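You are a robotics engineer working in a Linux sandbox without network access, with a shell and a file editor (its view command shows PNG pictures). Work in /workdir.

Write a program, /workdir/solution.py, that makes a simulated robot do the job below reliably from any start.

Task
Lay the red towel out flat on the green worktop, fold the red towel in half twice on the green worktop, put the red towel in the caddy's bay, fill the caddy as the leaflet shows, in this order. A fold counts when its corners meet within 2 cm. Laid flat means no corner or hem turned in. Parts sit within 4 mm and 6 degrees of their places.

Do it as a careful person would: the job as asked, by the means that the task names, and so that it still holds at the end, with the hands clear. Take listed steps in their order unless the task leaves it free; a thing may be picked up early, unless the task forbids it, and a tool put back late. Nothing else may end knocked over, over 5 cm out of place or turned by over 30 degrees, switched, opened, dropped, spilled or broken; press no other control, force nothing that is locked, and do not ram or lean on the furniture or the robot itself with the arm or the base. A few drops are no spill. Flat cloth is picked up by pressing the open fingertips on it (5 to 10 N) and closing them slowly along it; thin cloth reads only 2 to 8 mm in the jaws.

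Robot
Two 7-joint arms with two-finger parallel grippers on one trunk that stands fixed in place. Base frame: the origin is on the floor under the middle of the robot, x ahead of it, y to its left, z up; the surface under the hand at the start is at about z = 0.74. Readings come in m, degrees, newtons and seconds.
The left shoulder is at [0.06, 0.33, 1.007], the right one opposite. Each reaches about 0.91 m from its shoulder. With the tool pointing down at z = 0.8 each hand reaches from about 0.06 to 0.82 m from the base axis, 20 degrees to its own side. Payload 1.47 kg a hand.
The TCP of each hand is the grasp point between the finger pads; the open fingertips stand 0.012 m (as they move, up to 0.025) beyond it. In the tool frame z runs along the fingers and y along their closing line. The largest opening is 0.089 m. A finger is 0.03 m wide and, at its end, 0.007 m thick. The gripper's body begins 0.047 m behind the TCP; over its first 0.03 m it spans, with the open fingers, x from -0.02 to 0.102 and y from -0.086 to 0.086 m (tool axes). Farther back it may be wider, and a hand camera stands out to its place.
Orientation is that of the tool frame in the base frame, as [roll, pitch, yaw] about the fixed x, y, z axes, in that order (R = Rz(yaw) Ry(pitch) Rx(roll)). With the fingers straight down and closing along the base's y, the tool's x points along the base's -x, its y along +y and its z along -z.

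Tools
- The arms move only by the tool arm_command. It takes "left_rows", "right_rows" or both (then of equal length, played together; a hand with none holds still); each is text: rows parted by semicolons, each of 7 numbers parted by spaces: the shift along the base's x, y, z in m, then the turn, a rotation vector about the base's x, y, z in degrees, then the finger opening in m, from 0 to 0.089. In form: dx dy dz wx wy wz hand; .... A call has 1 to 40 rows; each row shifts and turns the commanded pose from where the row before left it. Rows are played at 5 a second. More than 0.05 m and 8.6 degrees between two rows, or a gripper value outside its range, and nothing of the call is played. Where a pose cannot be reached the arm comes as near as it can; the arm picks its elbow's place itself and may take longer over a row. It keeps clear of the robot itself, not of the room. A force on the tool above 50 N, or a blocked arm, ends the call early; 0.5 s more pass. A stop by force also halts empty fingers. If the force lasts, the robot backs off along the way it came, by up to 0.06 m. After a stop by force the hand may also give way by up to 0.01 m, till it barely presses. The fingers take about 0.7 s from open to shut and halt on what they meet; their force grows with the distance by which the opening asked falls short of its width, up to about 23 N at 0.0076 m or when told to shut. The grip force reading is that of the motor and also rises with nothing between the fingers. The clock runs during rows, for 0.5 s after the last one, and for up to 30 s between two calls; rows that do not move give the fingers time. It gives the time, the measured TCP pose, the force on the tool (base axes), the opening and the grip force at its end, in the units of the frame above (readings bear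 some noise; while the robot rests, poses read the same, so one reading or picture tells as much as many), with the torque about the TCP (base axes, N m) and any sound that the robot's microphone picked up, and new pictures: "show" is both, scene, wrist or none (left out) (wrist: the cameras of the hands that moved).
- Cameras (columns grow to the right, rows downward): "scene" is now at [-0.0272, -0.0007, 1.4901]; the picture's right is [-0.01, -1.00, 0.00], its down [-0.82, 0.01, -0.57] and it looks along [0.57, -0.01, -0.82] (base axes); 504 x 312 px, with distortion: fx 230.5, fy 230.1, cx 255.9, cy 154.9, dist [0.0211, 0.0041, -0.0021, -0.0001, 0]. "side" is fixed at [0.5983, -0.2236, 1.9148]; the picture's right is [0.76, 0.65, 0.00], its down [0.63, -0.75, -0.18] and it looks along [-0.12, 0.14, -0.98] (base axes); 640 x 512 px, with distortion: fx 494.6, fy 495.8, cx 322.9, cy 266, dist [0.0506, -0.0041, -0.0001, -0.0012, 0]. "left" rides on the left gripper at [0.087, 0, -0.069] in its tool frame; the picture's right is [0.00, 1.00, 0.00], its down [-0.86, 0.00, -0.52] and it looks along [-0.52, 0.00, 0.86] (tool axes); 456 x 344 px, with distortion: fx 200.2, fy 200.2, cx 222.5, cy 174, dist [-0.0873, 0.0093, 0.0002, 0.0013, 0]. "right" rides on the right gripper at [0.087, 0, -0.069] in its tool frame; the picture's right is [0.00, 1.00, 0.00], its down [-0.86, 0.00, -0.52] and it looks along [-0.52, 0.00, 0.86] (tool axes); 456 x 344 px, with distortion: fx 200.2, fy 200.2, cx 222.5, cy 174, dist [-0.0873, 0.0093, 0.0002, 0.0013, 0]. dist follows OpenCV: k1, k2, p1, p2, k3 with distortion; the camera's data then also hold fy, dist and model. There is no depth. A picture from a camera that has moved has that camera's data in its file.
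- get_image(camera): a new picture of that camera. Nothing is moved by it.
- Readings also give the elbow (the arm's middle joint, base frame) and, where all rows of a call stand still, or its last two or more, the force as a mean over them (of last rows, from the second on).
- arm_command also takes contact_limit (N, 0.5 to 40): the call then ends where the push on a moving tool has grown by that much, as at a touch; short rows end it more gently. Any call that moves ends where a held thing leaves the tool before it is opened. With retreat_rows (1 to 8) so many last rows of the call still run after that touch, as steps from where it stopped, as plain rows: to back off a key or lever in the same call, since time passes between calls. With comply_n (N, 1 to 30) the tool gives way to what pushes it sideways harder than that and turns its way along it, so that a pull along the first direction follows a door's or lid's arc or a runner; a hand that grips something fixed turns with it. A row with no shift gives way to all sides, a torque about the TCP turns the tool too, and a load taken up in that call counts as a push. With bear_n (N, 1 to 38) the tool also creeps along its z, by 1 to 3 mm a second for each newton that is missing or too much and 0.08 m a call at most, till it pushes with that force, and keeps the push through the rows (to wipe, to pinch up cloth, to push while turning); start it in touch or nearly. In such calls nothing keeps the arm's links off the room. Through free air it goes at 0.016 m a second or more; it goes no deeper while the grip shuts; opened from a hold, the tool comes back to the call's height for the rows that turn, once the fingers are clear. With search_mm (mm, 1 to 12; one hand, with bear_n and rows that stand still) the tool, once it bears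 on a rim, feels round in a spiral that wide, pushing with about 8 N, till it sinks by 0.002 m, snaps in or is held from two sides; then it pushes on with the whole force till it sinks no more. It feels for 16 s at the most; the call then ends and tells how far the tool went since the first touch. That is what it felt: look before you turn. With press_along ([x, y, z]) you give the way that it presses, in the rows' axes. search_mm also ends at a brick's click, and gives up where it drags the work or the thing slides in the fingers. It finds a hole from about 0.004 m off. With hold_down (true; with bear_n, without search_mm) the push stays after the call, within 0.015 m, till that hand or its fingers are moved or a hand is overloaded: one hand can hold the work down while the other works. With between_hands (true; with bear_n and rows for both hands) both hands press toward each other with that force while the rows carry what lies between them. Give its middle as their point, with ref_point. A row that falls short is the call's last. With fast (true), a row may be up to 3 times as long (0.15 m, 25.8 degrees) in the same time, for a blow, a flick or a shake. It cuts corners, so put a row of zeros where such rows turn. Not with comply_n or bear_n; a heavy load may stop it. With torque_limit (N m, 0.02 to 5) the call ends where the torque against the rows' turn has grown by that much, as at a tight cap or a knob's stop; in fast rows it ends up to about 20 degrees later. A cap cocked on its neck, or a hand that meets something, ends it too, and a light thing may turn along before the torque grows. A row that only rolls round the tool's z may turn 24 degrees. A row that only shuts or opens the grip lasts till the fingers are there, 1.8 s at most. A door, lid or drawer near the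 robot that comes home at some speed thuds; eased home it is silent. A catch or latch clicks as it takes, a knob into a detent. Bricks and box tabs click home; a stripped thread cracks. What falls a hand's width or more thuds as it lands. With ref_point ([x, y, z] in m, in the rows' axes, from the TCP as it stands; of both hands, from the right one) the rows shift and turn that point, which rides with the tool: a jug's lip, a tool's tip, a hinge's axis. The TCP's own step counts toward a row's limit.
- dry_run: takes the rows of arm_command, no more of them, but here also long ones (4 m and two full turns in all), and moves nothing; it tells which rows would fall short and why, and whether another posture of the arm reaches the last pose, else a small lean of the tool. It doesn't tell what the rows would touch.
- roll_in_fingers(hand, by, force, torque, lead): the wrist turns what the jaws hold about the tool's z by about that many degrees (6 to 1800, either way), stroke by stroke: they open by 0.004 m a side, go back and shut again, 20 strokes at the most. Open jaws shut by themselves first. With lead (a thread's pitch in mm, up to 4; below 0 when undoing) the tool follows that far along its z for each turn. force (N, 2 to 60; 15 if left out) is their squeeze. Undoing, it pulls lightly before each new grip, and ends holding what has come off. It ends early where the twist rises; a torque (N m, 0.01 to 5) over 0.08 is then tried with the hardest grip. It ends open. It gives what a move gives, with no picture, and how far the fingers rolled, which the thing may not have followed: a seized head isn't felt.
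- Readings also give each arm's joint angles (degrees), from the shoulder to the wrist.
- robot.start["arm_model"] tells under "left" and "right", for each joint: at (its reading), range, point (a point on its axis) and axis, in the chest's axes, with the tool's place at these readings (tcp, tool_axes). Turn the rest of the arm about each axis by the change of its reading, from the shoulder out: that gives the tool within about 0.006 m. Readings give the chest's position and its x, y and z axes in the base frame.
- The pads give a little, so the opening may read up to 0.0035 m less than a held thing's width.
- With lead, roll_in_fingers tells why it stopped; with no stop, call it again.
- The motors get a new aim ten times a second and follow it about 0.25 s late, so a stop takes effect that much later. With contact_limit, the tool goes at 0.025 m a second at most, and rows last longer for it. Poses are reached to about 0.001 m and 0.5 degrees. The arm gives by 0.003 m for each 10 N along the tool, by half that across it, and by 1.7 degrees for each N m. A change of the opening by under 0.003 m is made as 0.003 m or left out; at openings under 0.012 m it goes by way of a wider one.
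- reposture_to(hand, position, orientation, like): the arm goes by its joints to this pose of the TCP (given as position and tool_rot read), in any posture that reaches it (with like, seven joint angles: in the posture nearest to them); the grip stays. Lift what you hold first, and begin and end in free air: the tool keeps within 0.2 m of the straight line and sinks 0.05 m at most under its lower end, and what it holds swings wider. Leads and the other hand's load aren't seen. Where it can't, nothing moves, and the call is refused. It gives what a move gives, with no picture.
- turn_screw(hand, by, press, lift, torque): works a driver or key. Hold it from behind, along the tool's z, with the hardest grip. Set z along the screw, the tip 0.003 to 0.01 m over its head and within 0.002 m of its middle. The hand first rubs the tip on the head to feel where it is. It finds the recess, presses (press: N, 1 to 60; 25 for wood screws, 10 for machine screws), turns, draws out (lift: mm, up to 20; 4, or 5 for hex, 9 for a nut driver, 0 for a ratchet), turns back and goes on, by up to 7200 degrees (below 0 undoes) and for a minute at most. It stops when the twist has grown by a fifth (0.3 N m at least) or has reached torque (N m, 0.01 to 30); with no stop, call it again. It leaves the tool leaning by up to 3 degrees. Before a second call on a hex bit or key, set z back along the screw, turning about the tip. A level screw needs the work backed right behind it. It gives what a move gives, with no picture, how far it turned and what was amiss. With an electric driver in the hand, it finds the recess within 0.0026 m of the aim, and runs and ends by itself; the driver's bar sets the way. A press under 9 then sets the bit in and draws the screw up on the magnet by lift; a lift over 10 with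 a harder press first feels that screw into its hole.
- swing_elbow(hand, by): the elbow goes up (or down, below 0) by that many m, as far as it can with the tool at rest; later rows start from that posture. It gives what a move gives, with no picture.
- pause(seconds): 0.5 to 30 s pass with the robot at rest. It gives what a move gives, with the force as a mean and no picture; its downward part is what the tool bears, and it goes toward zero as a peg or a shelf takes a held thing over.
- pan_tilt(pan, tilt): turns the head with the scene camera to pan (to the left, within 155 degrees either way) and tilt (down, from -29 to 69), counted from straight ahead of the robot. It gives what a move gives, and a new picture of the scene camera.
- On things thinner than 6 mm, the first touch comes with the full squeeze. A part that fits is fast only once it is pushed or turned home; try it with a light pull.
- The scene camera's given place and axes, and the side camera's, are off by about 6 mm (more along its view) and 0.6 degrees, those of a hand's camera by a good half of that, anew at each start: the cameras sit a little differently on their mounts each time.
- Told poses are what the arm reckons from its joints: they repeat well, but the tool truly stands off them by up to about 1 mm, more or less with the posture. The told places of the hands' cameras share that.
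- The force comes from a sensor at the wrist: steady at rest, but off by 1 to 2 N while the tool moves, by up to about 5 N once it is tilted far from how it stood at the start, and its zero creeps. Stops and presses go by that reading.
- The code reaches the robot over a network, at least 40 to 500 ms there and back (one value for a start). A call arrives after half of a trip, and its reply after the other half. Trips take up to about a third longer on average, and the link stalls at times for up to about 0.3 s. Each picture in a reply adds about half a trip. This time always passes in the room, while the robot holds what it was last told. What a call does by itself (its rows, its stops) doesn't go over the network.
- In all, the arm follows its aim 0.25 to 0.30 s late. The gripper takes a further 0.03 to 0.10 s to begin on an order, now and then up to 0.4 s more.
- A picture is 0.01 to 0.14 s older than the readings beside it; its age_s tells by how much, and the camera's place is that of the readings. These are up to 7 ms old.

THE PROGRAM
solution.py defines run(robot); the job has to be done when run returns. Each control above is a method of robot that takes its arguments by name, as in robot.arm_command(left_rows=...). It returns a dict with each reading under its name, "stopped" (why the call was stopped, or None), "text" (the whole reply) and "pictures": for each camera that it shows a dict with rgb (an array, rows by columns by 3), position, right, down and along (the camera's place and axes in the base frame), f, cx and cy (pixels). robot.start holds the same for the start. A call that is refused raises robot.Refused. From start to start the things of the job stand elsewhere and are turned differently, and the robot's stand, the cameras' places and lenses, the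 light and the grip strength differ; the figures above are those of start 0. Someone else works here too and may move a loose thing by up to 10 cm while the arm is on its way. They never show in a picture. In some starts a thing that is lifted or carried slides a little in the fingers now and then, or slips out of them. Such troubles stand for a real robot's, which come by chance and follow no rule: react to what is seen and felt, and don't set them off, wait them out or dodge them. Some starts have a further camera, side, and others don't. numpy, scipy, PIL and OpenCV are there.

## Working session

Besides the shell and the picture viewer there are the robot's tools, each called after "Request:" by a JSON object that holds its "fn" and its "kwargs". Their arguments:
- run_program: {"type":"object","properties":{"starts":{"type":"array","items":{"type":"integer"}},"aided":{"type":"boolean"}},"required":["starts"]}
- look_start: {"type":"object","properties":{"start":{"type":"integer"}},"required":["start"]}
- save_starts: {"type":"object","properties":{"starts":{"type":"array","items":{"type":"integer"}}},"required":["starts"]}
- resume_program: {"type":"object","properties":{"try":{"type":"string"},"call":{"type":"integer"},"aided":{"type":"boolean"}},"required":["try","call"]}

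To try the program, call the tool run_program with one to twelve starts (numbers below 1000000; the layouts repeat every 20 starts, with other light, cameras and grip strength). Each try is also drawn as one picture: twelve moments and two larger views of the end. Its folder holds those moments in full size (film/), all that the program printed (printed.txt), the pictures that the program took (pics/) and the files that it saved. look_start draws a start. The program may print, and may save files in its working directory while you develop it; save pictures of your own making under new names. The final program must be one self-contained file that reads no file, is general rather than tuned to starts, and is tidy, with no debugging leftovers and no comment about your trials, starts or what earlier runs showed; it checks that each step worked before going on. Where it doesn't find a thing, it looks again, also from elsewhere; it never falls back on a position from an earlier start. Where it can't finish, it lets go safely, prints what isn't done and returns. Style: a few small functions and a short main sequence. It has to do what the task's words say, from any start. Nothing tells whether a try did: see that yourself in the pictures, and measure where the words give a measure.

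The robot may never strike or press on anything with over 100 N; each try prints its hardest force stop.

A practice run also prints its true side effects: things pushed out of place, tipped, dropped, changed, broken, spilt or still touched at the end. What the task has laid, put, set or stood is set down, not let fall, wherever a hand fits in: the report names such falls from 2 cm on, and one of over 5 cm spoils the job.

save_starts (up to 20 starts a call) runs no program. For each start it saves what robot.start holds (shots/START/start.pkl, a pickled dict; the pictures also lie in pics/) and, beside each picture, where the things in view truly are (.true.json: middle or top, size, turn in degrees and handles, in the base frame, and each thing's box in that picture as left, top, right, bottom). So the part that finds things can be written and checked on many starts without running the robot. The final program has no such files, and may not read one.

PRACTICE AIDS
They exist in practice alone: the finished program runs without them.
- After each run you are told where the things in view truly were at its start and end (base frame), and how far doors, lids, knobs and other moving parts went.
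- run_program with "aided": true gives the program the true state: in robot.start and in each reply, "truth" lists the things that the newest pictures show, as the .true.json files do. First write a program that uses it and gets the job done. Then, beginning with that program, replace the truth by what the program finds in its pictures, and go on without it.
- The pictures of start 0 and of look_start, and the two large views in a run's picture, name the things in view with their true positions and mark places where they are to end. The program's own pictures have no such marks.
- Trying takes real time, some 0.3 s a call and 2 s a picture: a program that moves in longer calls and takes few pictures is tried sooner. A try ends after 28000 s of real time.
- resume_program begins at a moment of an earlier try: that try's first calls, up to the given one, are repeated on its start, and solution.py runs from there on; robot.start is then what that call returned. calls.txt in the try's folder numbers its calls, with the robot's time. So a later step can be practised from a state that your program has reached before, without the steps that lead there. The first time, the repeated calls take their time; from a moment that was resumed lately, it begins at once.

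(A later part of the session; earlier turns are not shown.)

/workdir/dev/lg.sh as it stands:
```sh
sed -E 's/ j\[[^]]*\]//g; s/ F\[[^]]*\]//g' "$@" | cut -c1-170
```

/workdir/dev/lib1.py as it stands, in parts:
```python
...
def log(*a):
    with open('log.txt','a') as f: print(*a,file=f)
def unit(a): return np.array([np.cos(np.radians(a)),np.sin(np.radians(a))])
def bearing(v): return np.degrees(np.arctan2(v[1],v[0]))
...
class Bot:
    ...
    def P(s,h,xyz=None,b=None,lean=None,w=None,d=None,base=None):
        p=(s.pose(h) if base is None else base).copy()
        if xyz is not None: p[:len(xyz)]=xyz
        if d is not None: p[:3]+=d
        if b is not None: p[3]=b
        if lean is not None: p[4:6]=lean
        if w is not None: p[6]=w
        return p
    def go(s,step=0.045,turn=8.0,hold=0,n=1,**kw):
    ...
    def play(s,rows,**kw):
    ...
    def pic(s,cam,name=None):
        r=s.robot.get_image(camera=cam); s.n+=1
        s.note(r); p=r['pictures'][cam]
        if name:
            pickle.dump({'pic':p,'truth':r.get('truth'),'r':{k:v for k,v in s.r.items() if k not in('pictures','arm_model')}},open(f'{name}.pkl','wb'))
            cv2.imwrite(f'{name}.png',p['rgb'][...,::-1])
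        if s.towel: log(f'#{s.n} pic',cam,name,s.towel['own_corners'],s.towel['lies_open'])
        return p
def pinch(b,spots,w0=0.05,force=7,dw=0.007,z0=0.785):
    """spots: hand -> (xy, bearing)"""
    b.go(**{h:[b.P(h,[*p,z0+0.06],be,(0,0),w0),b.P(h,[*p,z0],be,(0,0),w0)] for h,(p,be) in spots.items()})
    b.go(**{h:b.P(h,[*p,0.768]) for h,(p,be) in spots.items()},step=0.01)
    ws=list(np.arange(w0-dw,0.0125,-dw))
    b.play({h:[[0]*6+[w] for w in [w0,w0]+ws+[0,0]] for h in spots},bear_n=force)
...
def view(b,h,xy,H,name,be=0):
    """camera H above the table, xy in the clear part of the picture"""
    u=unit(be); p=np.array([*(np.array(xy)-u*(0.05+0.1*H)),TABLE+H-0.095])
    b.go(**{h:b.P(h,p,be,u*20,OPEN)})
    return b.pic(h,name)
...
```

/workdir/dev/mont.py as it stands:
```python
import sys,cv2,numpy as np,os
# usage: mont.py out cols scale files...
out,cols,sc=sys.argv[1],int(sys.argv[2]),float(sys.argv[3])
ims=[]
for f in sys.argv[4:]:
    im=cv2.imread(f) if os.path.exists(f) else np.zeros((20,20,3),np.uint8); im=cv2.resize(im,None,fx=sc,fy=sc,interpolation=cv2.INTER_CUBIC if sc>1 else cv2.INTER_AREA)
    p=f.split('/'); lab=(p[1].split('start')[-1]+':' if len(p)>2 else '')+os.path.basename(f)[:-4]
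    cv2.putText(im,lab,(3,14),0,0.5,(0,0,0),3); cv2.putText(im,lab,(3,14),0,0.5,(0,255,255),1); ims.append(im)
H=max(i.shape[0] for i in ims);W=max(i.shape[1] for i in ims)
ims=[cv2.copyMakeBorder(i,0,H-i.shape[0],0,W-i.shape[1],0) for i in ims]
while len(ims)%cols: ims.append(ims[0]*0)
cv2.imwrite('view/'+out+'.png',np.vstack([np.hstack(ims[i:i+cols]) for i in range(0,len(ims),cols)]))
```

View /workdir/view/a.png

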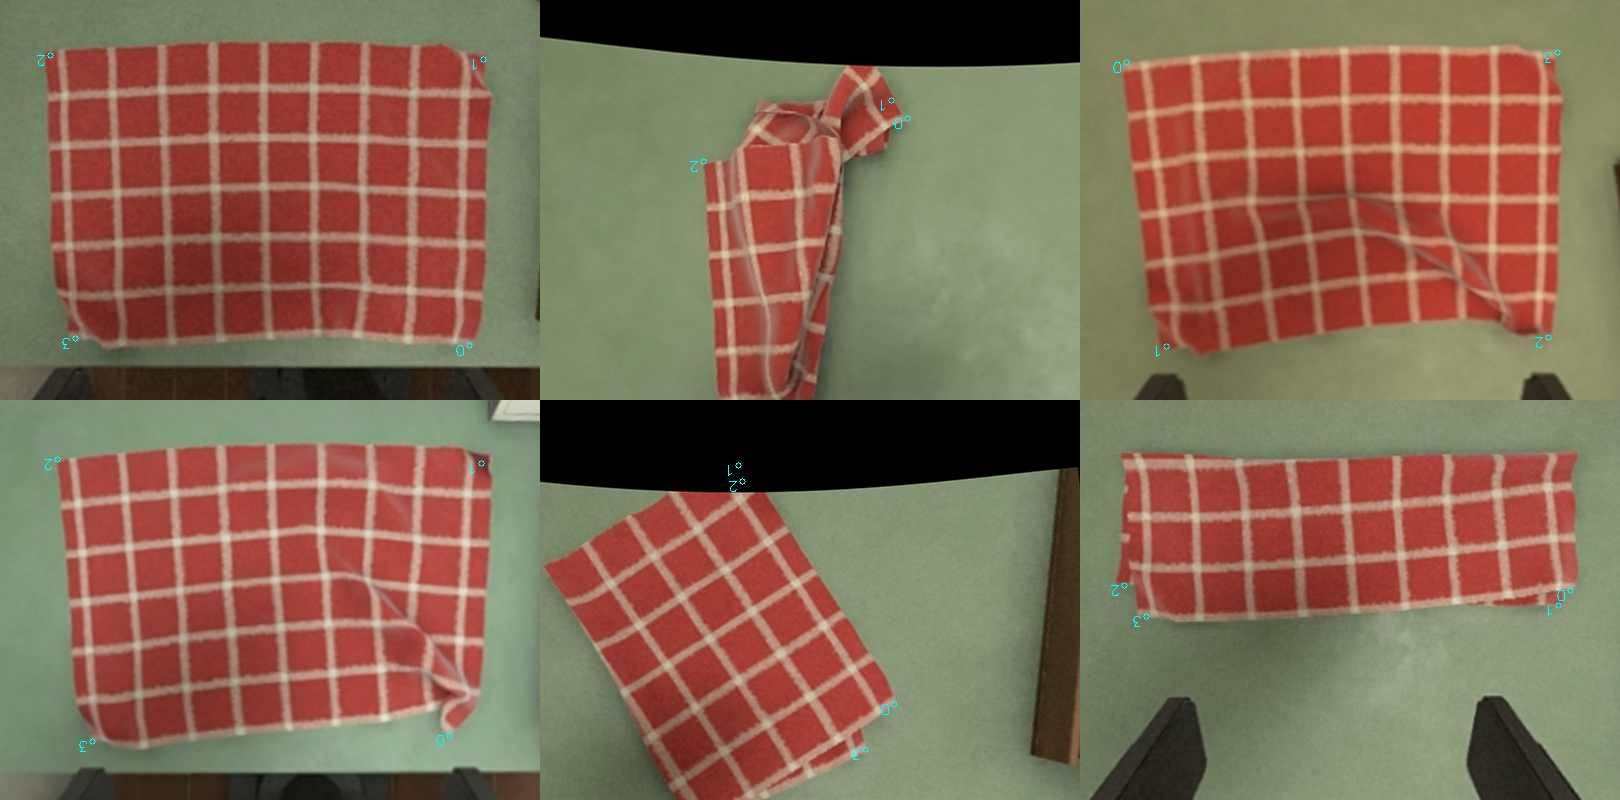

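```bash
cd /workdir
cat > dev/e12.py <<'E'
def grabs(b,S,w0,force=7,dw=0.007,low=0.0125):
    """S: hand -> (mid xy, beta); symmetric closing"""
    b.go(**{h:[b.P(h,[*m,z],be,(0,0),w0) for z in (0.795,0.771)] for h,(m,be) in S.items()})
    ws=[w0,w0]+list(np.arange(w0-dw,low,-dw))+[0,0]
    b.play({h:[[*(unit(S[h][1])*0.0006*(-1)**i),0,0,0,0,w] for i,w in enumerate(ws)] for h in S},bear_n=force)
def opens(b,S,w1,shift=(0,0)):
    ws=[0,0.013]+list(np.linspace(0.023,w1,int((w1-0.023)/0.01)+2)); dd=np.diff([0]+ws)/w1
    b.play({h:[[*(unit(S[h][1])*0.0006*(-1)**i+np.array(shift)*d),0,0,0,0,w] for i,(w,d) in enumerate(zip(ws,dd))] for h in S},bear_n=4)
def run(robot):
    b=Bot(robot); L,R='left','right'
    pL=np.array([0.578,0.158]); pR=np.array([0.313,0.155]); a=0.6
    b.go(left=b.P(L,[*pL,0.86],a,(0,0),0.05))
    b.go(right=[b.P(R,[pR[0],-0.05,0.86],a+90,(0,0),0.05),b.P(R,[*pR,0.82],a+180,(0,0),0.05)])
    grabs(b,{L:(pL,a),R:(pR,a+180)},0.05)
    def both(path,D,off,**k):
        b.go(left=[b.P(L,[*(np.array([x,y])+unit(t)*D/2),z],t+off[0]) for x,y,z,t in path],right=[b.P(R,[*(np.array([x,y])-unit(t)*D/2),z],t+off[1]) for x,y,z,t in path],**k)
    c=(pL+pR)/2; D=0.267
    both([(*c,0.83,3),(0.5,0.02,1.0,10)],D,(0,180),hold=3,step=0.03)
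    b.pic(L)
    v=unit(100); c=np.array([0.5,0.02])
    both([(*(c+v*0.015),0.985,10),(*(c+v*0.25),0.79,10),(*(c+v*0.29),0.77,10)],D,(0,180),step=0.025)
    b.go(left=b.P(L,w=0.03,d=[*v*0.015,0]),right=b.P(R,w=0.03,d=[*v*0.015,0]),n=3,hold=1)
    b.go(left=[b.P(L,d=[0,0.01,0.06]),b.P(L,[0.5,0.35,0.95],0)],right=[b.P(R,d=[0,0.01,0.05]),b.P(R,[0.35,-0.15,0.95],90,(0,0))])
    view(b,L,c+v*0.2+[0.02,0],0.3,'t')
    own=np.array(b.towel['own_corners'])[:,:2]; out=np.array(b.towel['corners'])[:,:2]
    eN,eF=(own[0]+own[3])/2,(own[1]+own[2])/2; f=out[np.argsort(out@v)[-2:]].mean(0); e=(eN+eF)/2; a=bearing(f-e); n=unit(a)
    pR=e+n*0.022; pL=f-n*0.016; w0=0.075
    b.go(left=b.P(L,[*pL,0.86],a,(0,0),w0))
    b.go(right=b.P(R,[*pR,0.86],a-180,(0,0),w0))
    grabs(b,{L:(pL,a),R:(pR,a-180)},w0)
    for s in (0.006,-0.006):
        if not 0.0095<b.r['right_grip_width']<0.0128: break
        opens(b,{R:(pR,a-180)},w0)
        grabs(b,{R:(pR+unit(a+90)*s,a-180)},w0)
    b.pic(R,'r')
    c=(pL+pR)/2; D=np.linalg.norm(pL-pR)+0.002
    both([(*c,0.83,a),(0.56,0.1,0.925,90)],D,(0,-180),hold=3,step=0.03)
    b.pic('scene','s2')
    both([(0.545,0.1,0.9,90),(0.39,0.1,0.79,90),(0.36,0.1,0.774,90)],D,(0,-180),step=0.025)
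    b.go(left=b.P(L,w=0.045,d=[-0.022,0,0]),right=b.P(R,w=0.045,d=[-0.022,0,0]),n=4,hold=1)
    b.go(left=[b.P(L,d=[-0.01,0,0.06]),b.P(L,[0.4,0.4,0.95],0)],right=[b.P(R,d=[-0.01,0,0.06]),b.P(R,[0.35,0.05,0.9],0,(0,0))])
    view(b,R,[0.42,0.1],0.22,'u')
E
cat dev/lib1.py dev/e12.py > solution.py
```

```text
(no output)
```

Request:
{"fn": "resume_program", "kwargs": {"try": "006_start0", "call": 31, "aided": true}}

```text
start 0: the program ran to its end; ended at 142 s after 23 calls; force stops 0; side effects: none; picture: runs/014_start0/film.png
truly, at the start (base frame, m): red towel middle [0.486, 0.391, 0.755], its own corners [[0.424, 0.437, 0.741], [0.395, 0.29, 0.742], [0.565, 0.272, 0.741], [0.647, 0.469, 0.741]], 37% lying open; green worktop top [0.56, 0.0, 0.74], turned 90.0 degrees; caddy's bay top [0.453, -0.216, 0.746], turned -96.0 degrees; barbecue caddy middle [0.45, -0.25, 0.757], turned -96.0 degrees; ketchup bottle middle [0.454, -0.467, 0.818], turned -83.0 degrees; mustard bottle middle [0.458, -0.546, 0.818], turned -80.0 degrees; salt pot middle [0.379, -0.552, 0.781], turned 153.0 degrees; pepper pot middle [0.361, -0.473, 0.781], turned -17.0 degrees; leaflet middle [0.729, -0.312, 0.873], turned -90.0 degrees
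truly, at the end (base frame, m): red towel middle [0.407, 0.095, 0.745], its own corners [[0.464, -0.008, 0.742], [0.475, -0.008, 0.743], [0.494, 0.003, 0.744], [0.473, -0.004, 0.742]], 26% lying open; green worktop top [0.56, 0.0, 0.74], turned 90.0 degrees; caddy's bay top [0.453, -0.216, 0.746], turned -96.0 degrees; barbecue caddy middle [0.45, -0.25, 0.757], turned -96.0 degrees; ketchup bottle middle [0.454, -0.467, 0.818], turned -83.0 degrees; mustard bottle middle [0.458, -0.546, 0.818], turned -80.0 degrees; salt pot middle [0.379, -0.552, 0.781], turned 153.0 degrees; pepper pot middle [0.361, -0.473, 0.781], turned -17.0 degrees
```

```bash
cd /workdir; d=$(ls -d runs/*_start0 | tail -1); sh dev/lg.sh $d/log.txt; python3 dev/mont.py a 4 0.85 $d/{t,r,s2,u}.png; tail -2 $d/calls.txt | cut -c1-80
```

```text
#1 t=72.6 (2.5/3s) r6 L [0.579 0.159 0.86 ] [1 0 0] w0.0504 
#2 t=79.0 (6.4/8s) r26 R [0.313 0.156 0.82 ] [181   0   0] w0.0495 
#3 t=80.5 (1.5/3s) r3 L [0.578 0.159 0.771] [1 0 0] w0.0504 R [0.314 0.155 0.771] [181   0   0] w0.0495 
#4 t=89.6 (9.1/43s) r9 L [0.58  0.159 0.767] [1 1 0] w0.0055 R [0.314 0.157 0.766] [181   0   0] w0.0053 
#5 t=93.3 (3.7/19s) r14 L [0.63  0.043 0.995] [10  0  0] w0.0024 R [ 0.367 -0.005  0.995] [190   0   0] w0.0024 
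#6 pic left None [[0.36, -0.014, 0.77], [0.635, 0.054, 0.771], [0.641, 0.07, 0.768], [0.375, -0.009, 0.773]] 0.07
#7 t=97.9 (4.6/23s) r16 L [0.582 0.328 0.77 ] [10  0  0] w0.0024 R [0.319 0.282 0.771] [190   0   0] w0.0024 
#8 t=99.6 (1.7/8s) r4 L [0.579 0.343 0.77 ] [10  0  0] w0.0299 R [0.316 0.297 0.77 ] [190   0   0] w0.0297 
#9 t=103.6 (4.0/8s) r15 L [0.5   0.351 0.95 ] [0 0 0] w0.0299 R [ 0.349 -0.151  0.951] [90  0  0] w0.0297 
#10 t=105.5 (1.9/3s) r4 L [0.405 0.217 0.945] [ 0 20  0] w0.0889 
#11 pic left t [[0.344, 0.085, 0.742], [0.627, 0.131, 0.742], [0.636, 0.139, 0.742], [0.347, 0.091, 0.741]] 0.51
#12 t=109.8 (4.3/5s) r15 L [0.456 0.303 0.859] [100   0   0] w0.0739 
#13 t=115.1 (5.3/6s) r22 R [0.486 0.134 0.861] [-80   0   0] w0.0733 
#14 t=116.5 (1.4/3s) r3 L [0.456 0.302 0.771] [100   0   0] w0.0739 R [0.485 0.132 0.77 ] [-80   0   0] w0.0733 
#15 t=125.8 (9.3/48s) r12 L [0.459 0.302 0.767] [100   0   0] w0.004 R [0.485 0.134 0.767] [-81   0   0] w0.0053 
#16 pic right r [[0.375, 0.094, 0.742], [0.6, 0.13, 0.742], [0.612, 0.137, 0.742], [0.376, 0.098, 0.741]] 0.4
#17 t=129.8 (4.0/21s) r13 L [0.558 0.187 0.921] [90  0  0] w0.004 R [0.56  0.011 0.921] [-90   0   0] w0.0048 
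#18 pic scene s2 [[0.558, -0.004, 0.779], [0.56, -0.006, 0.786], [0.567, 0.006, 0.762], [0.559, -0.003, 0.78]] 0.08
#19 t=134.2 (4.4/25s) r12 L [0.361 0.187 0.775] [90  1 -1] w0.004 R [0.359 0.013 0.774] [-90   0   0] w0.0055 
#20 t=136.0 (1.8/10s) r5 L [0.337 0.187 0.774] [90  0  0] w0.0451 R [0.338 0.013 0.773] [-90   0   0] w0.0455 
#21 t=139.7 (3.7/7s) r14 L [0.401 0.4   0.95 ] [0 0 0] w0.0451 R [0.349 0.05  0.9  ] [0 0 0] w0.0455 
#22 t=141.1 (1.4/2s) r3 R [0.348 0.1   0.865] [ 0 20  0] w0.0889 
#23 pic right u [[0.464, -0.008, 0.742], [0.475, -0.008, 0.743], [0.494, 0.003, 0.744], [0.473, -0.004, 0.742]] 0.26
53 141.1 s arm_command
54 141.4 s get_image
```

View /workdir/view/a.png

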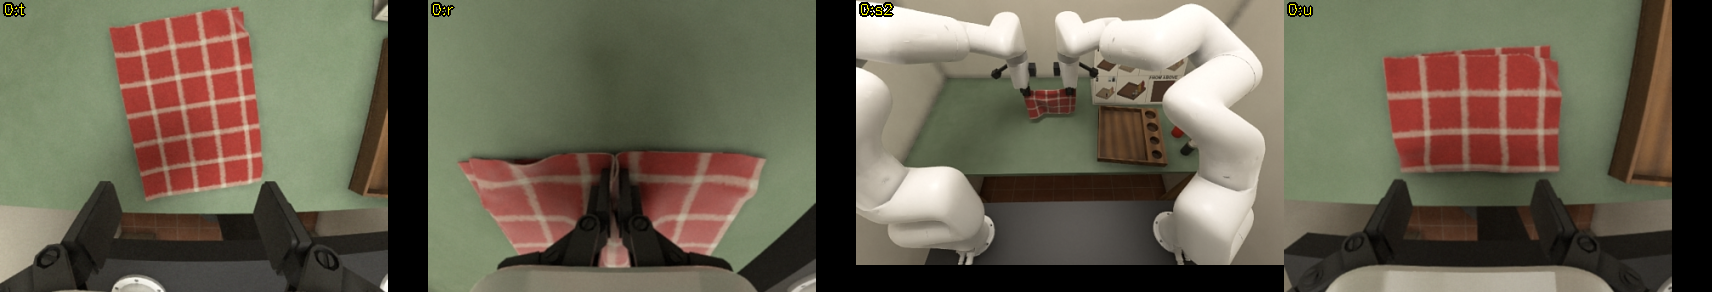

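```bash
cd /workdir
python3 - <<'E'
s=open('/workdir/dev/e12.py').read()
s=s[:s.index('def run')]+'''def run(robot):
    b=Bot(robot); L,R='left','right'
    b.pic(R); out=np.array(b.towel['corners'])[:,:2]; log(out)
    f=out[np.argsort(out[:,1])[-2:]].mean(0); w0=0.088
    p=f-[0,0.012+w0/2]
    b.go(right=b.P(R,[*p,0.84],180,(0,0),w0))
    grabs(b,{R:(p,180)},w0,8)
    b.pic(R,'c0')
    k=np.array([0.453,-0.216]); a=-6; v=unit(a)
    b.go(right=[b.P(R,[*(p+[0,-0.01]),0.82]),b.P(R,[*(p+[0,-0.04]),0.96])],step=0.03,hold=2)
    b.pic(R,'c1'); b.pic('side','s1')
    b.go(right=b.P(R,[*(k-v*0.2),0.96],a+90),hold=2,step=0.03)
    b.pic('side','s2')
    e=k+v*(0.1125-0.1)
    b.go(right=[b.P(R,[*(k-v*0.19),0.9]),b.P(R,[*(k-v*0.12),0.83]),b.P(R,[*(e-v*0.03),0.80]),b.P(R,[*e,0.783])],step=0.02)
    b.pic(R,'c2')
    opens(b,{R:(e,a+90)},w0,v*w0/2)
    b.pic(R,'c3')
    b.go(right=[b.P(R,d=[0,0,0.1]),b.P(R,[0.4,-0.2,0.9],0)])
    view(b,R,k,0.25,'v')
'''
open('/workdir/dev/e13.py','w').write(s)
E
cat dev/lib1.py dev/e13.py > solution.py
```

```text
(no output)
```

Request:
{"fn": "resume_program", "kwargs": {"try": "014_start0", "call": 54, "aided": true}}

```text
start 0: the program ran to its end; ended at 177 s after 17 calls; force stops 0; side effects: none; picture: runs/015_start0/film.png
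truly, at the start (base frame, m): red towel middle [0.486, 0.391, 0.755], its own corners [[0.424, 0.437, 0.741], [0.395, 0.29, 0.742], [0.565, 0.272, 0.741], [0.647, 0.469, 0.741]], 37% lying open; green worktop top [0.56, 0.0, 0.74], turned 90.0 degrees; caddy's bay top [0.453, -0.216, 0.746], turned -96.0 degrees; barbecue caddy middle [0.45, -0.25, 0.757], turned -96.0 degrees; ketchup bottle middle [0.454, -0.467, 0.818], turned -83.0 degrees; mustard bottle middle [0.458, -0.546, 0.818], turned -80.0 degrees; salt pot middle [0.379, -0.552, 0.781], turned 153.0 degrees; pepper pot middle [0.361, -0.473, 0.781], turned -17.0 degrees; leaflet middle [0.729, -0.312, 0.873], turned -90.0 degrees
truly, at the end (base frame, m): red towel middle [0.426, -0.212, 0.755], its own corners [[0.316, -0.238, 0.76], [0.338, -0.266, 0.749], [0.337, -0.288, 0.75], [0.326, -0.26, 0.751]], 22% lying open; green worktop top [0.56, 0.0, 0.74], turned 90.0 degrees; caddy's bay top [0.453, -0.216, 0.746], turned -96.0 degrees; barbecue caddy middle [0.45, -0.25, 0.757], turned -96.0 degrees; ketchup bottle middle [0.454, -0.467, 0.818], turned -83.0 degrees; mustard bottle middle [0.458, -0.546, 0.818], turned -80.0 degrees; salt pot middle [0.379, -0.552, 0.781], turned 153.0 degrees; pepper pot middle [0.361, -0.473, 0.781], turned -17.0 degrees; leaflet middle [0.729, -0.312, 0.873], turned -90.0 degrees
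```

```bash
cd /workdir; d=$(ls -d runs/*_start0 | tail -1); sh dev/lg.sh $d/log.txt; python3 dev/mont.py a 4 0.8 $d/{c0,c1,s1,s2,c2,c3,v}.png
```

```text
#1 pic right None [[0.464, -0.008, 0.742], [0.475, -0.008, 0.743], [0.494, 0.003, 0.744], [0.473, -0.004, 0.742]] 0.26
[[ 0.335  0.194]
 [ 0.335 -0.014]
 [ 0.494  0.003]
 [ 0.477  0.205]]
#2 t=147.9 (6.5/6s) r25 R [0.405 0.142 0.839] [180   0   0] w0.0884 
#3 t=149.3 (1.4/1s) r2 R [0.406 0.145 0.771] [180   0   0] w0.0889 
#4 t=154.9 (5.6/29s) r14 R [0.407 0.147 0.769] [180   1   1] w0.0064 
#5 pic right c0 [[0.464, 0.012, 0.741], [0.473, 0.022, 0.744], [0.494, 0.026, 0.744], [0.474, 0.017, 0.743]] 0.2
#6 t=158.1 (3.2/19s) r9 R [0.404 0.101 0.954] [180   0   0] w0.0055 
#7 pic right c1 [[0.44, 0.083, 0.774], [0.464, 0.076, 0.808], [0.476, 0.064, 0.808], [0.459, 0.079, 0.792]] 0.07
#8 pic side s1 [[0.44, 0.084, 0.774], [0.464, 0.076, 0.808], [0.476, 0.064, 0.807], [0.459, 0.08, 0.792]] 0.07
#9 t=163.1 (5.0/27s) r15 R [ 0.255 -0.195  0.96 ] [84  0  0] w0.0055 
#10 pic side s2 [[0.236, -0.226, 0.778], [0.225, -0.251, 0.813], [0.211, -0.262, 0.813], [0.229, -0.246, 0.797]] 0.07
#11 t=167.8 (4.7/33s) r17 R [ 0.466 -0.218  0.784] [84  0  0] w0.0055 
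#12 pic right c2 [[0.316, -0.239, 0.763], [0.336, -0.265, 0.749], [0.335, -0.288, 0.751], [0.323, -0.26, 0.752]] 0.2
#13 t=171.1 (3.3/20s) r10 R [ 0.508 -0.223  0.783] [84  0  0] w0.0876 
#14 pic right c3 [[0.316, -0.238, 0.76], [0.338, -0.266, 0.749], [0.337, -0.288, 0.75], [0.326, -0.26, 0.751]] 0.22
#15 t=175.2 (4.1/5s) r14 R [ 0.401 -0.2    0.9  ] [0 0 1] w0.0876 
#16 t=176.7 (1.5/2s) r3 R [ 0.377 -0.216  0.895] [ 0 20  0] w0.0876 
#17 pic right v [[0.316, -0.238, 0.76], [0.338, -0.266, 0.749], [0.337, -0.288, 0.75], [0.326, -0.26, 0.751]] 0.22
```

View /workdir/view/a.png

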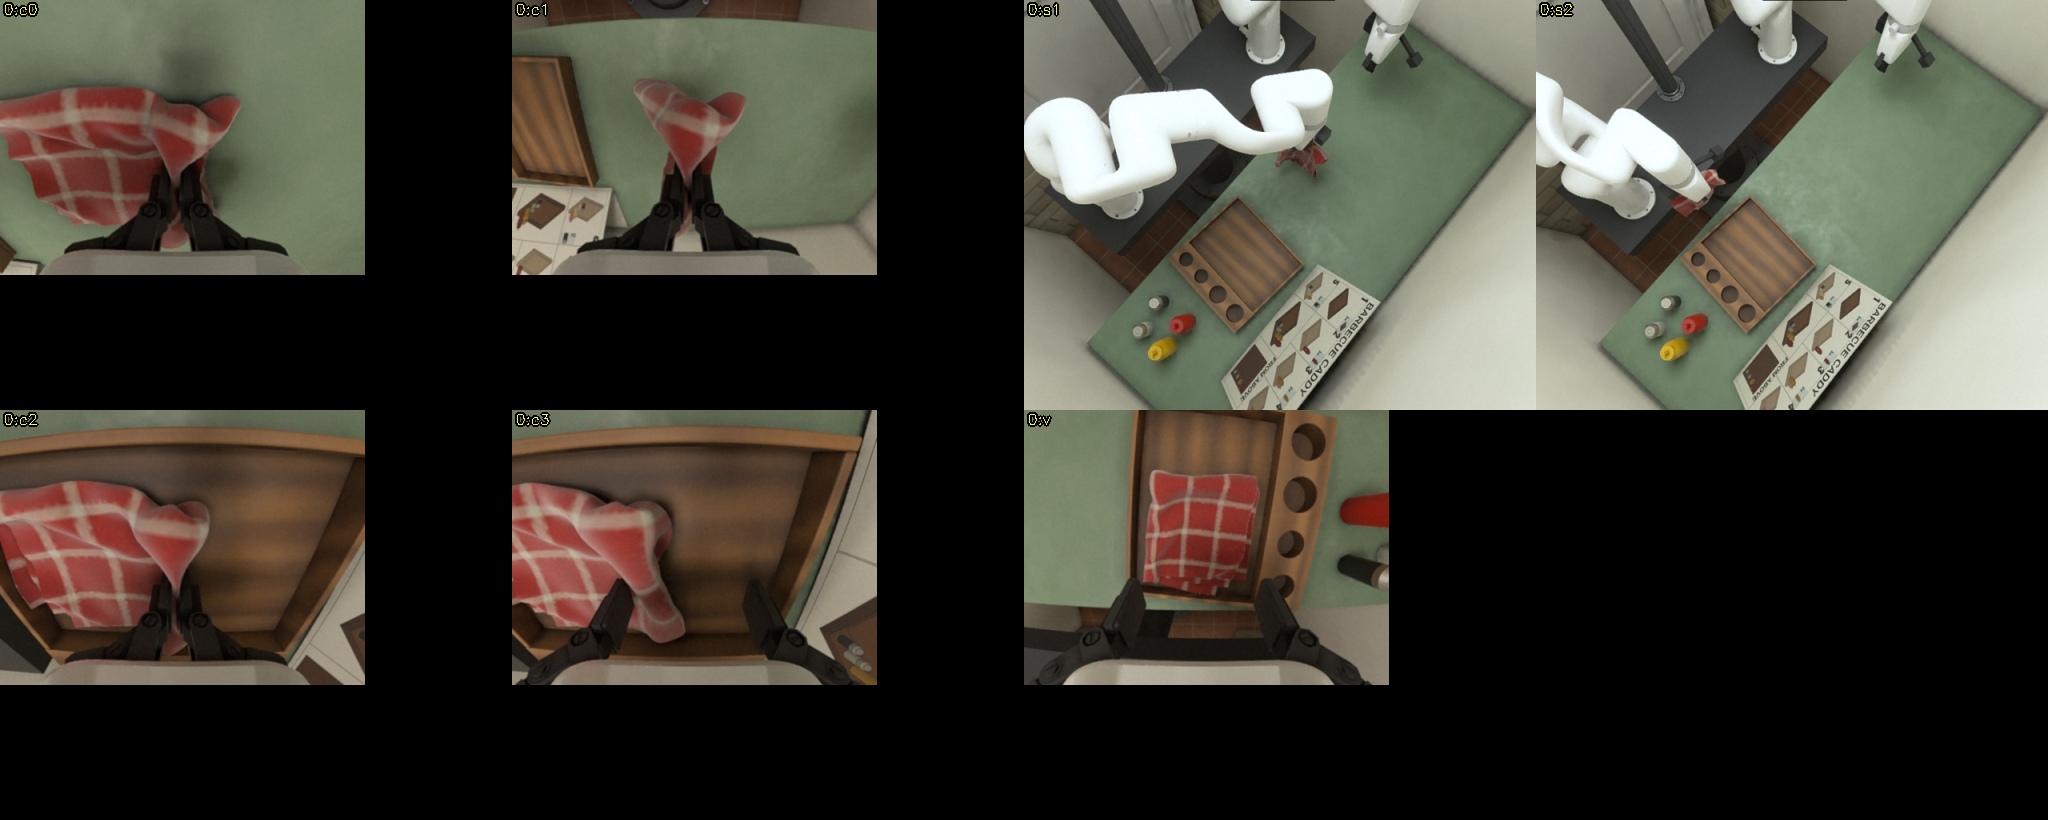

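```bash
cd /workdir
cat > dev/lay.py <<'E'
import json,glob,numpy as np
for s in range(20):
    T={}
    for f in glob.glob(f'shots/{s}/pics/*.true.json'):
        for t in json.load(open(f))['things']: T[t['name']]=t
    g=lambda n,k='centre': np.array(T[n].get(k) or T[n].get('top'))[:2] if n in T else np.array([np.nan]*2)
    yaw=lambda n: [v for k,v in T[n].items() if 'yaw' in k or 'turn' in k][0] if n in T else None
    bay=g("caddy's bay"); 
    print(s,'tab',g('green worktop'),'bay',bay,yaw("caddy's bay"),'leaf',g('leaflet'),yaw('leaflet'),'dL %.2f'%np.linalg.norm(bay-[0.06,0.33]),*[g(n).round(2) for n in('ketchup bottle','mustard bottle','salt pot','pepper pot')])
E
python3 dev/lay.py
```

```text
0 tab [0.56 0.  ] bay [ 0.453 -0.216] -96.0 leaf [ 0.729 -0.312] -90.0 dL 0.67 [ 0.45 -0.47] [ 0.46 -0.55] [ 0.38 -0.55] [ 0.36 -0.47]
1 tab [ 0.66 -0.05] bay [ 0.537 -0.288] -91.0 leaf [nan nan] None dL 0.78 [ 0.46 -0.66] [ 0.41 -0.53] [ 0.64 -0.57] [ 0.56 -0.55]
2 tab [0.61 0.  ] bay [ 0.507 -0.226] -87.0 leaf [ 0.773 -0.336] -90.0 dL 0.71 [ 0.49 -0.58] [ 0.62 -0.57] [ 0.4  -0.54] [ 0.53 -0.5 ]
3 tab [0.56 0.  ] bay [ 0.465 -0.241] -87.0 leaf [ 0.729 -0.355] -89.0 dL 0.70 [ 0.43 -0.59] [ 0.34 -0.51] [ 0.46 -0.49] [ 0.56 -0.58]
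4 tab [0.46 0.  ] bay [ 0.352 -0.199] -82.0 leaf [ 0.634 -0.34 ] -90.0 dL 0.60 [ 0.32 -0.62] [ 0.44 -0.47] [ 0.44 -0.58] [ 0.32 -0.52]
5 tab [ 0.61 -0.05] bay [ 0.512 -0.293] -91.0 leaf [ 0.784 -0.39 ] -90.0 dL 0.77 [ 0.63 -0.54] [ 0.47 -0.62] [ 0.56 -0.63] [ 0.54 -0.52]
6 tab [ 0.56 -0.05] bay [ 0.463 -0.212] -89.0 leaf [ 0.734 -0.39 ] -90.0 dL 0.68 [ 0.46 -0.51] [ 0.39 -0.65] [ 0.47 -0.66] [ 0.57 -0.51]
7 tab [0.46 0.05] bay [ 0.34  -0.209] -91.0 leaf [ 0.608 -0.285] -89.0 dL 0.61 [ 0.37 -0.46] [ 0.24 -0.43] [ 0.44 -0.47] [ 0.33 -0.52]
8 tab [ 0.61 -0.1 ] bay [ 0.525 -0.334] -180.0 leaf [nan nan] None dL 0.81 [ 0.47 -0.52] [ 0.6  -0.57] [ 0.64 -0.66] [ 0.43 -0.63]
9 tab [ 0.46 -0.1 ] bay [ 0.345 -0.265] -87.0 leaf [nan nan] None dL 0.66 [ 0.31 -0.54] [ 0.38 -0.61] [ 0.48 -0.54] [ 0.33 -0.69]
10 tab [ 0.61 -0.1 ] bay [ 0.501 -0.291] -94.0 leaf [nan nan] None dL 0.76 [ 0.41 -0.66] [ 0.49 -0.58] [ 0.63 -0.57] [ 0.66 -0.66]
11 tab [0.51 0.  ] bay [ 0.401 -0.184] -95.0 leaf [ 0.684 -0.34 ] -90.0 dL 0.62 [ 0.39 -0.42] [ 0.4  -0.58] [ 0.5  -0.45] [ 0.49 -0.59]
12 tab [0.56 0.05] bay [ 0.456 -0.18 ] -93.0 leaf [ 0.73  -0.274] -90.0 dL 0.65 [ 0.44 -0.55] [ 0.43 -0.45] [ 0.54 -0.42] [ 0.33 -0.5 ]
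13 tab [ 0.66 -0.05] bay [ 0.568 -0.23 ] -97.0 leaf [nan nan] None dL 0.76 [ 0.5  -0.67] [ 0.44 -0.6 ] [ 0.66 -0.51] [ 0.43 -0.47]
14 tab [ 0.51 -0.05] bay [ 0.404 -0.221] -102.0 leaf [nan nan] None dL 0.65 [ 0.29 -0.48] [ 0.4  -0.52] [ 0.32 -0.58] [ 0.44 -0.62]
15 tab [ 0.66 -0.1 ] bay [ 0.541 -0.271] -91.0 leaf [nan nan] None dL 0.77 [ 0.5  -0.68] [ 0.55 -0.52] [ 0.65 -0.5 ] [ 0.47 -0.56]
16 tab [ 0.61 -0.05] bay [ 0.513 -0.273] -85.0 leaf [nan nan] None dL 0.75 [ 0.49 -0.51] [ 0.41 -0.58] [ 0.56 -0.55] [ 0.57 -0.63]
17 tab [ 0.61 -0.05] bay [ 0.503 -0.246] -94.0 leaf [nan nan] None dL 0.73 [ 0.55 -0.49] [ 0.38 -0.52] [ 0.61 -0.57] [ 0.53 -0.59]
18 tab [ 0.56 -0.1 ] bay [ 0.508 -0.367] 177.0 leaf [ 0.734 -0.44 ] -90.0 dL 0.83 [ 0.53 -0.56] [ 0.47 -0.7 ] [ 0.47 -0.56] [ 0.36 -0.68]
19 tab [ 0.61 -0.05] bay [ 0.495 -0.279] -92.0 leaf [ 0.771 -0.353] -92.0 dL 0.75 [ 0.43 -0.51] [ 0.44 -0.64] [ 0.58 -0.56] [ 0.59 -0.63]
```

```bash
cd /workdir && python3 - <<'E'
s=open('/workdir/dev/e12.py').read()
s=s[:s.index('def run')]+'''def push(b,h,anchor,o,be,w0,force=8,lean=3,dw=0.006):
    u=unit(o); m=anchor+u*w0/2
    b.go(**{h:[b.P(h,[*m,z],be,-u*lean,w0) for z in (0.80,0.774)]})
    ws=[w0,w0,w0]+list(np.arange(w0-dw,0.0125,-dw))+[0,0]; dd=np.diff([w0]+ws)/2
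    b.play({h:[[*(u*d+unit(be)*0.0003*(-1)**i),0,0,0,0,w] for i,(w,d) in enumerate(zip(ws,dd))]},bear_n=force)
def run(robot):
    b=Bot(robot); L,R='left','right'
    b.pic(R); out=np.array(b.towel['corners'])[:,:2]; log(out)
    f=out[np.argsort(out[:,1])[-2:]].mean(0); w0=0.062; d=0.05
    p=f-[0,d]
    b.go(right=b.P(R,[*p,0.84],180,(0,0),w0))
    push(b,R,p,90,180,w0)
    b.pic(R,'c0')
    k=np.array([0.453,-0.216]); a=-6; v=unit(a)
    b.go(right=[b.P(R,[*(p+[0,-0.01]),0.82],lean=(0,0)),b.P(R,[*(p+[0,-0.04]),0.99])],step=0.03,hold=2)
    b.pic(R,'c1'); b.pic('scene','s1')
    b.go(right=b.P(R,[*(k-v*0.16),0.99],a+90),hold=2,step=0.03)
    e=k+v*(0.1125-d+0.01)
    b.go(right=[b.P(R,[*(k-v*0.15),0.94]),b.P(R,[*(k-v*0.06),0.85]),b.P(R,[*(e-v*0.02),0.81]),b.P(R,[*e,0.783])],step=0.02)
    b.pic(R,'c2')
    opens(b,{R:(e,a+90)},d,v*d/2)
    b.pic(R,'c3')
    b.go(right=[b.P(R,d=[0,0,0.1]),b.P(R,[0.4,-0.2,0.9],0)])
    view(b,R,k,0.25,'v')
'''
open('/workdir/dev/e14.py','w').write(s)
E
cat dev/lib1.py dev/e14.py > solution.py
```

```text
(no output)
```

Request:
{"fn": "resume_program", "kwargs": {"try": "014_start0", "call": 54, "aided": true}}

```text
start 0: the program ran to its end; ended at 176 s after 16 calls; force stops 0; side effects: none; picture: runs/016_start0/film.png
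truly, at the start (base frame, m): red towel middle [0.486, 0.391, 0.755], its own corners [[0.424, 0.437, 0.741], [0.395, 0.29, 0.742], [0.565, 0.272, 0.741], [0.647, 0.469, 0.741]], 37% lying open; green worktop top [0.56, 0.0, 0.74], turned 90.0 degrees; caddy's bay top [0.453, -0.216, 0.746], turned -96.0 degrees; barbecue caddy middle [0.45, -0.25, 0.757], turned -96.0 degrees; ketchup bottle middle [0.454, -0.467, 0.818], turned -83.0 degrees; mustard bottle middle [0.458, -0.546, 0.818], turned -80.0 degrees; salt pot middle [0.379, -0.552, 0.781], turned 153.0 degrees; pepper pot middle [0.361, -0.473, 0.781], turned -17.0 degrees; leaflet middle [0.729, -0.312, 0.873], turned -90.0 degrees
truly, at the end (base frame, m): red towel middle [0.433, -0.188, 0.761], its own corners [[0.315, -0.094, 0.746], [0.373, -0.303, 0.747], [0.355, -0.292, 0.749], [0.321, -0.099, 0.744]], 32% lying open; green worktop top [0.56, 0.0, 0.74], turned 90.0 degrees; caddy's bay top [0.454, -0.216, 0.746], turned -96.0 degrees; barbecue caddy middle [0.45, -0.25, 0.757], turned -96.0 degrees; ketchup bottle middle [0.454, -0.467, 0.818], turned -83.0 degrees; mustard bottle middle [0.458, -0.546, 0.818], turned -80.0 degrees; salt pot middle [0.379, -0.552, 0.781], turned 153.0 degrees; pepper pot middle [0.361, -0.473, 0.781], turned -17.0 degrees; leaflet middle [0.729, -0.312, 0.873], turned -90.0 degrees
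```

```bash
cd /workdir; d=$(ls -d runs/*_start0 | tail -1); sh dev/lg.sh $d/log.txt | tail -n +6; python3 dev/mont.py a 3 0.85 $d/{c0,c1,s1,c2,c3,v}.png
```

```text
#2 t=148.5 (7.1/10s) r25 R [0.405 0.15  0.84 ] [180   0   0] w0.0607 
#3 t=150.1 (1.6/3s) r3 R [0.406 0.18  0.774] [180   0  -3] w0.0607 
#4 t=154.1 (4.0/22s) r13 R [0.407 0.152 0.769] [180   0  -2] w0.0132 
#5 pic right c0 [[0.463, -0.013, 0.742], [0.474, -0.013, 0.743], [0.493, -0.002, 0.745], [0.473, -0.009, 0.742]] 0.24
#6 t=157.4 (3.3/19s) r10 R [0.405 0.106 0.984] [180   0  -3] w0.0123 
#7 pic right c1 [[0.424, 0.096, 0.756], [0.468, 0.096, 0.794], [0.48, 0.094, 0.787], [0.441, 0.095, 0.767]] 0.06
#8 pic scene s1 [[0.426, 0.114, 0.756], [0.468, 0.104, 0.794], [0.48, 0.1, 0.786], [0.442, 0.111, 0.767]] 0.05
#9 t=162.2 (4.8/20s) r15 R [ 0.294 -0.199  0.99 ] [84  0 -3] w0.0117 
#10 t=166.8 (4.6/29s) r18 R [ 0.525 -0.224  0.783] [84  0 -3] w0.0117 
#11 pic right c2 [[0.314, -0.094, 0.746], [0.372, -0.303, 0.747], [0.354, -0.292, 0.748], [0.32, -0.098, 0.744]] 0.29
#12 t=169.3 (2.5/11s) r6 R [ 0.549 -0.227  0.773] [84  0 -3] w0.0495 
#13 pic right c3 [[0.315, -0.093, 0.747], [0.372, -0.303, 0.747], [0.355, -0.292, 0.749], [0.321, -0.098, 0.744]] 0.32
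#14 t=173.4 (4.1/9s) r14 R [ 0.402 -0.201  0.9  ] [ 0  0 -3] w0.0499 
#15 t=174.9 (1.5/2s) r3 R [ 0.378 -0.216  0.896] [ 0 20  0] w0.0889 
#16 pic right v [[0.315, -0.094, 0.746], [0.373, -0.303, 0.747], [0.355, -0.292, 0.749], [0.321, -0.099, 0.744]] 0.32
```

View /workdir/view/a.png

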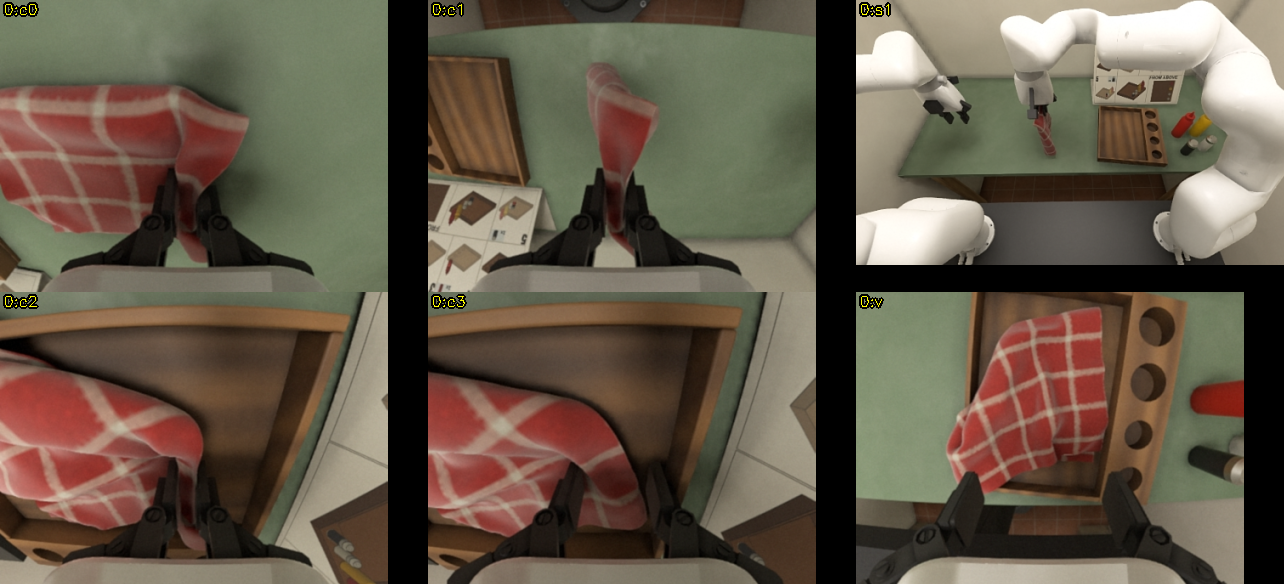

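```bash
cd /workdir
python3 - <<'E'
s=open('/workdir/dev/e14.py').read()
s=s[:s.index('def run')]+'''def run(robot):
    b=Bot(robot); L,R='left','right'
    b.pic(R); out=np.array(b.towel['corners'])[:,:2]
    f=out[np.argsort(out[:,1])[-2:]].mean(0); w0=0.088; d=0.088+0.014
    p=f-[0,d]
    b.go(right=b.P(R,[*p,0.84],180,(0,0),w0))
    push(b,R,p,90,180,w0,10,0)
    b.pic(R,'c0')
    k=np.array([0.453,-0.216]); a=-6; v=unit(a)
    b.go(right=[b.P(R,[*(p+[0,-0.01]),0.82],lean=(0,0)),b.P(R,[*(p+[0,-0.04]),0.96])],step=0.03,hold=2)
    b.pic(R,'c1'); b.pic('scene','s1')
    b.go(right=b.P(R,[*(k-v*0.2),0.96],a+90),hold=2,step=0.03)
    e=k+v*(0.1125-d+0.015)
    b.go(right=[b.P(R,[*(k-v*0.19),0.9]),b.P(R,[*(k-v*0.12),0.84],lean=v*30),b.P(R,[*(e+v*0.012),0.81],lean=v*30),b.P(R,[*e,0.783],lean=(0,0))],step=0.02)
    b.pic(R,'c2')
    opens(b,{R:(e,a+90)},w0,v*w0/2)
    b.pic(R,'c3')
    b.go(right=[b.P(R,d=[0,0,0.1]),b.P(R,[0.4,-0.2,0.9],0)])
    view(b,R,k,0.25,'v')
'''
open('/workdir/dev/e15.py','w').write(s)
E
cat dev/lib1.py dev/e15.py > solution.py
```

```text
(no output)
```

Request:
{"fn": "resume_program", "kwargs": {"try": "014_start0", "call": 54, "aided": true}}

```text
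start 0: the program ran to its end; ended at 177 s after 16 calls; force stops 0; side effects: none; picture: runs/017_start0/film.png
truly, at the start (base frame, m): red towel middle [0.486, 0.391, 0.755], its own corners [[0.424, 0.437, 0.741], [0.395, 0.29, 0.742], [0.565, 0.272, 0.741], [0.647, 0.469, 0.741]], 37% lying open; green worktop top [0.56, 0.0, 0.74], turned 90.0 degrees; caddy's bay top [0.453, -0.216, 0.746], turned -96.0 degrees; barbecue caddy middle [0.45, -0.25, 0.757], turned -96.0 degrees; ketchup bottle middle [0.454, -0.467, 0.818], turned -83.0 degrees; mustard bottle middle [0.458, -0.546, 0.818], turned -80.0 degrees; salt pot middle [0.379, -0.552, 0.781], turned 153.0 degrees; pepper pot middle [0.361, -0.473, 0.781], turned -17.0 degrees; leaflet middle [0.729, -0.312, 0.873], turned -90.0 degrees
truly, at the end (base frame, m): red towel middle [0.477, -0.22, 0.759], its own corners [[0.397, -0.271, 0.747], [0.408, -0.285, 0.749], [0.429, -0.309, 0.751], [0.411, -0.282, 0.748]], 17% lying open; green worktop top [0.56, 0.0, 0.74], turned 90.0 degrees; caddy's bay top [0.453, -0.216, 0.746], turned -96.0 degrees; barbecue caddy middle [0.45, -0.25, 0.757], turned -96.0 degrees; ketchup bottle middle [0.454, -0.467, 0.818], turned -83.0 degrees; mustard bottle middle [0.458, -0.546, 0.818], turned -80.0 degrees; salt pot middle [0.379, -0.552, 0.781], turned 153.0 degrees; pepper pot middle [0.361, -0.473, 0.781], turned -17.0 degrees; leaflet middle [0.729, -0.312, 0.873], turned -90.0 degrees
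```

```bash
cd /workdir; d=$(ls -d runs/*_start0 | tail -1); sh dev/lg.sh $d/log.txt | tail -n +3; python3 dev/mont.py a 3 0.85 $d/{c0,c1,s1,c2,c3,v}.png
```

```text
#3 t=149.5 (1.6/2s) r3 R [0.405 0.141 0.774] [180   0   0] w0.0889 
#4 t=153.8 (4.3/23s) r17 R [0.407 0.102 0.77 ] [180   0   1] w0.0088 
#5 pic right c0 [[0.457, -0.015, 0.741], [0.467, -0.015, 0.744], [0.487, -0.005, 0.747], [0.467, -0.01, 0.743]] 0.2
#6 t=156.9 (3.1/14s) r9 R [0.404 0.053 0.951] [180   0   0] w0.0055 
#7 pic right c1 [[0.444, 0.049, 0.786], [0.457, 0.045, 0.811], [0.476, 0.029, 0.817], [0.456, 0.046, 0.802]] 0.07
#8 pic scene s1 [[0.444, 0.048, 0.786], [0.457, 0.045, 0.811], [0.476, 0.029, 0.817], [0.456, 0.045, 0.802]] 0.07
#9 t=161.6 (4.7/25s) r14 R [ 0.253 -0.195  0.96 ] [84  0  0] w0.0055 
#10 t=167.7 (6.1/43s) r22 R [ 0.48  -0.219  0.786] [84  1  0] w0.0064 
#11 pic right c2 [[0.392, -0.268, 0.748], [0.404, -0.282, 0.749], [0.423, -0.308, 0.751], [0.406, -0.28, 0.747]] 0.16
#12 t=171.0 (3.3/14s) r10 R [ 0.523 -0.223  0.776] [84  0  0] w0.0876 
#13 pic right c3 [[0.397, -0.271, 0.747], [0.408, -0.285, 0.749], [0.429, -0.309, 0.751], [0.411, -0.282, 0.748]] 0.18
#14 t=175.1 (4.1/10s) r14 R [ 0.399 -0.201  0.9  ] [0 0 0] w0.0876 
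#15 t=176.6 (1.5/1s) r3 R [ 0.378 -0.217  0.895] [ 0 20  0] w0.0876 
#16 pic right v [[0.397, -0.271, 0.747], [0.408, -0.285, 0.749], [0.429, -0.309, 0.751], [0.411, -0.282, 0.748]] 0.17
```

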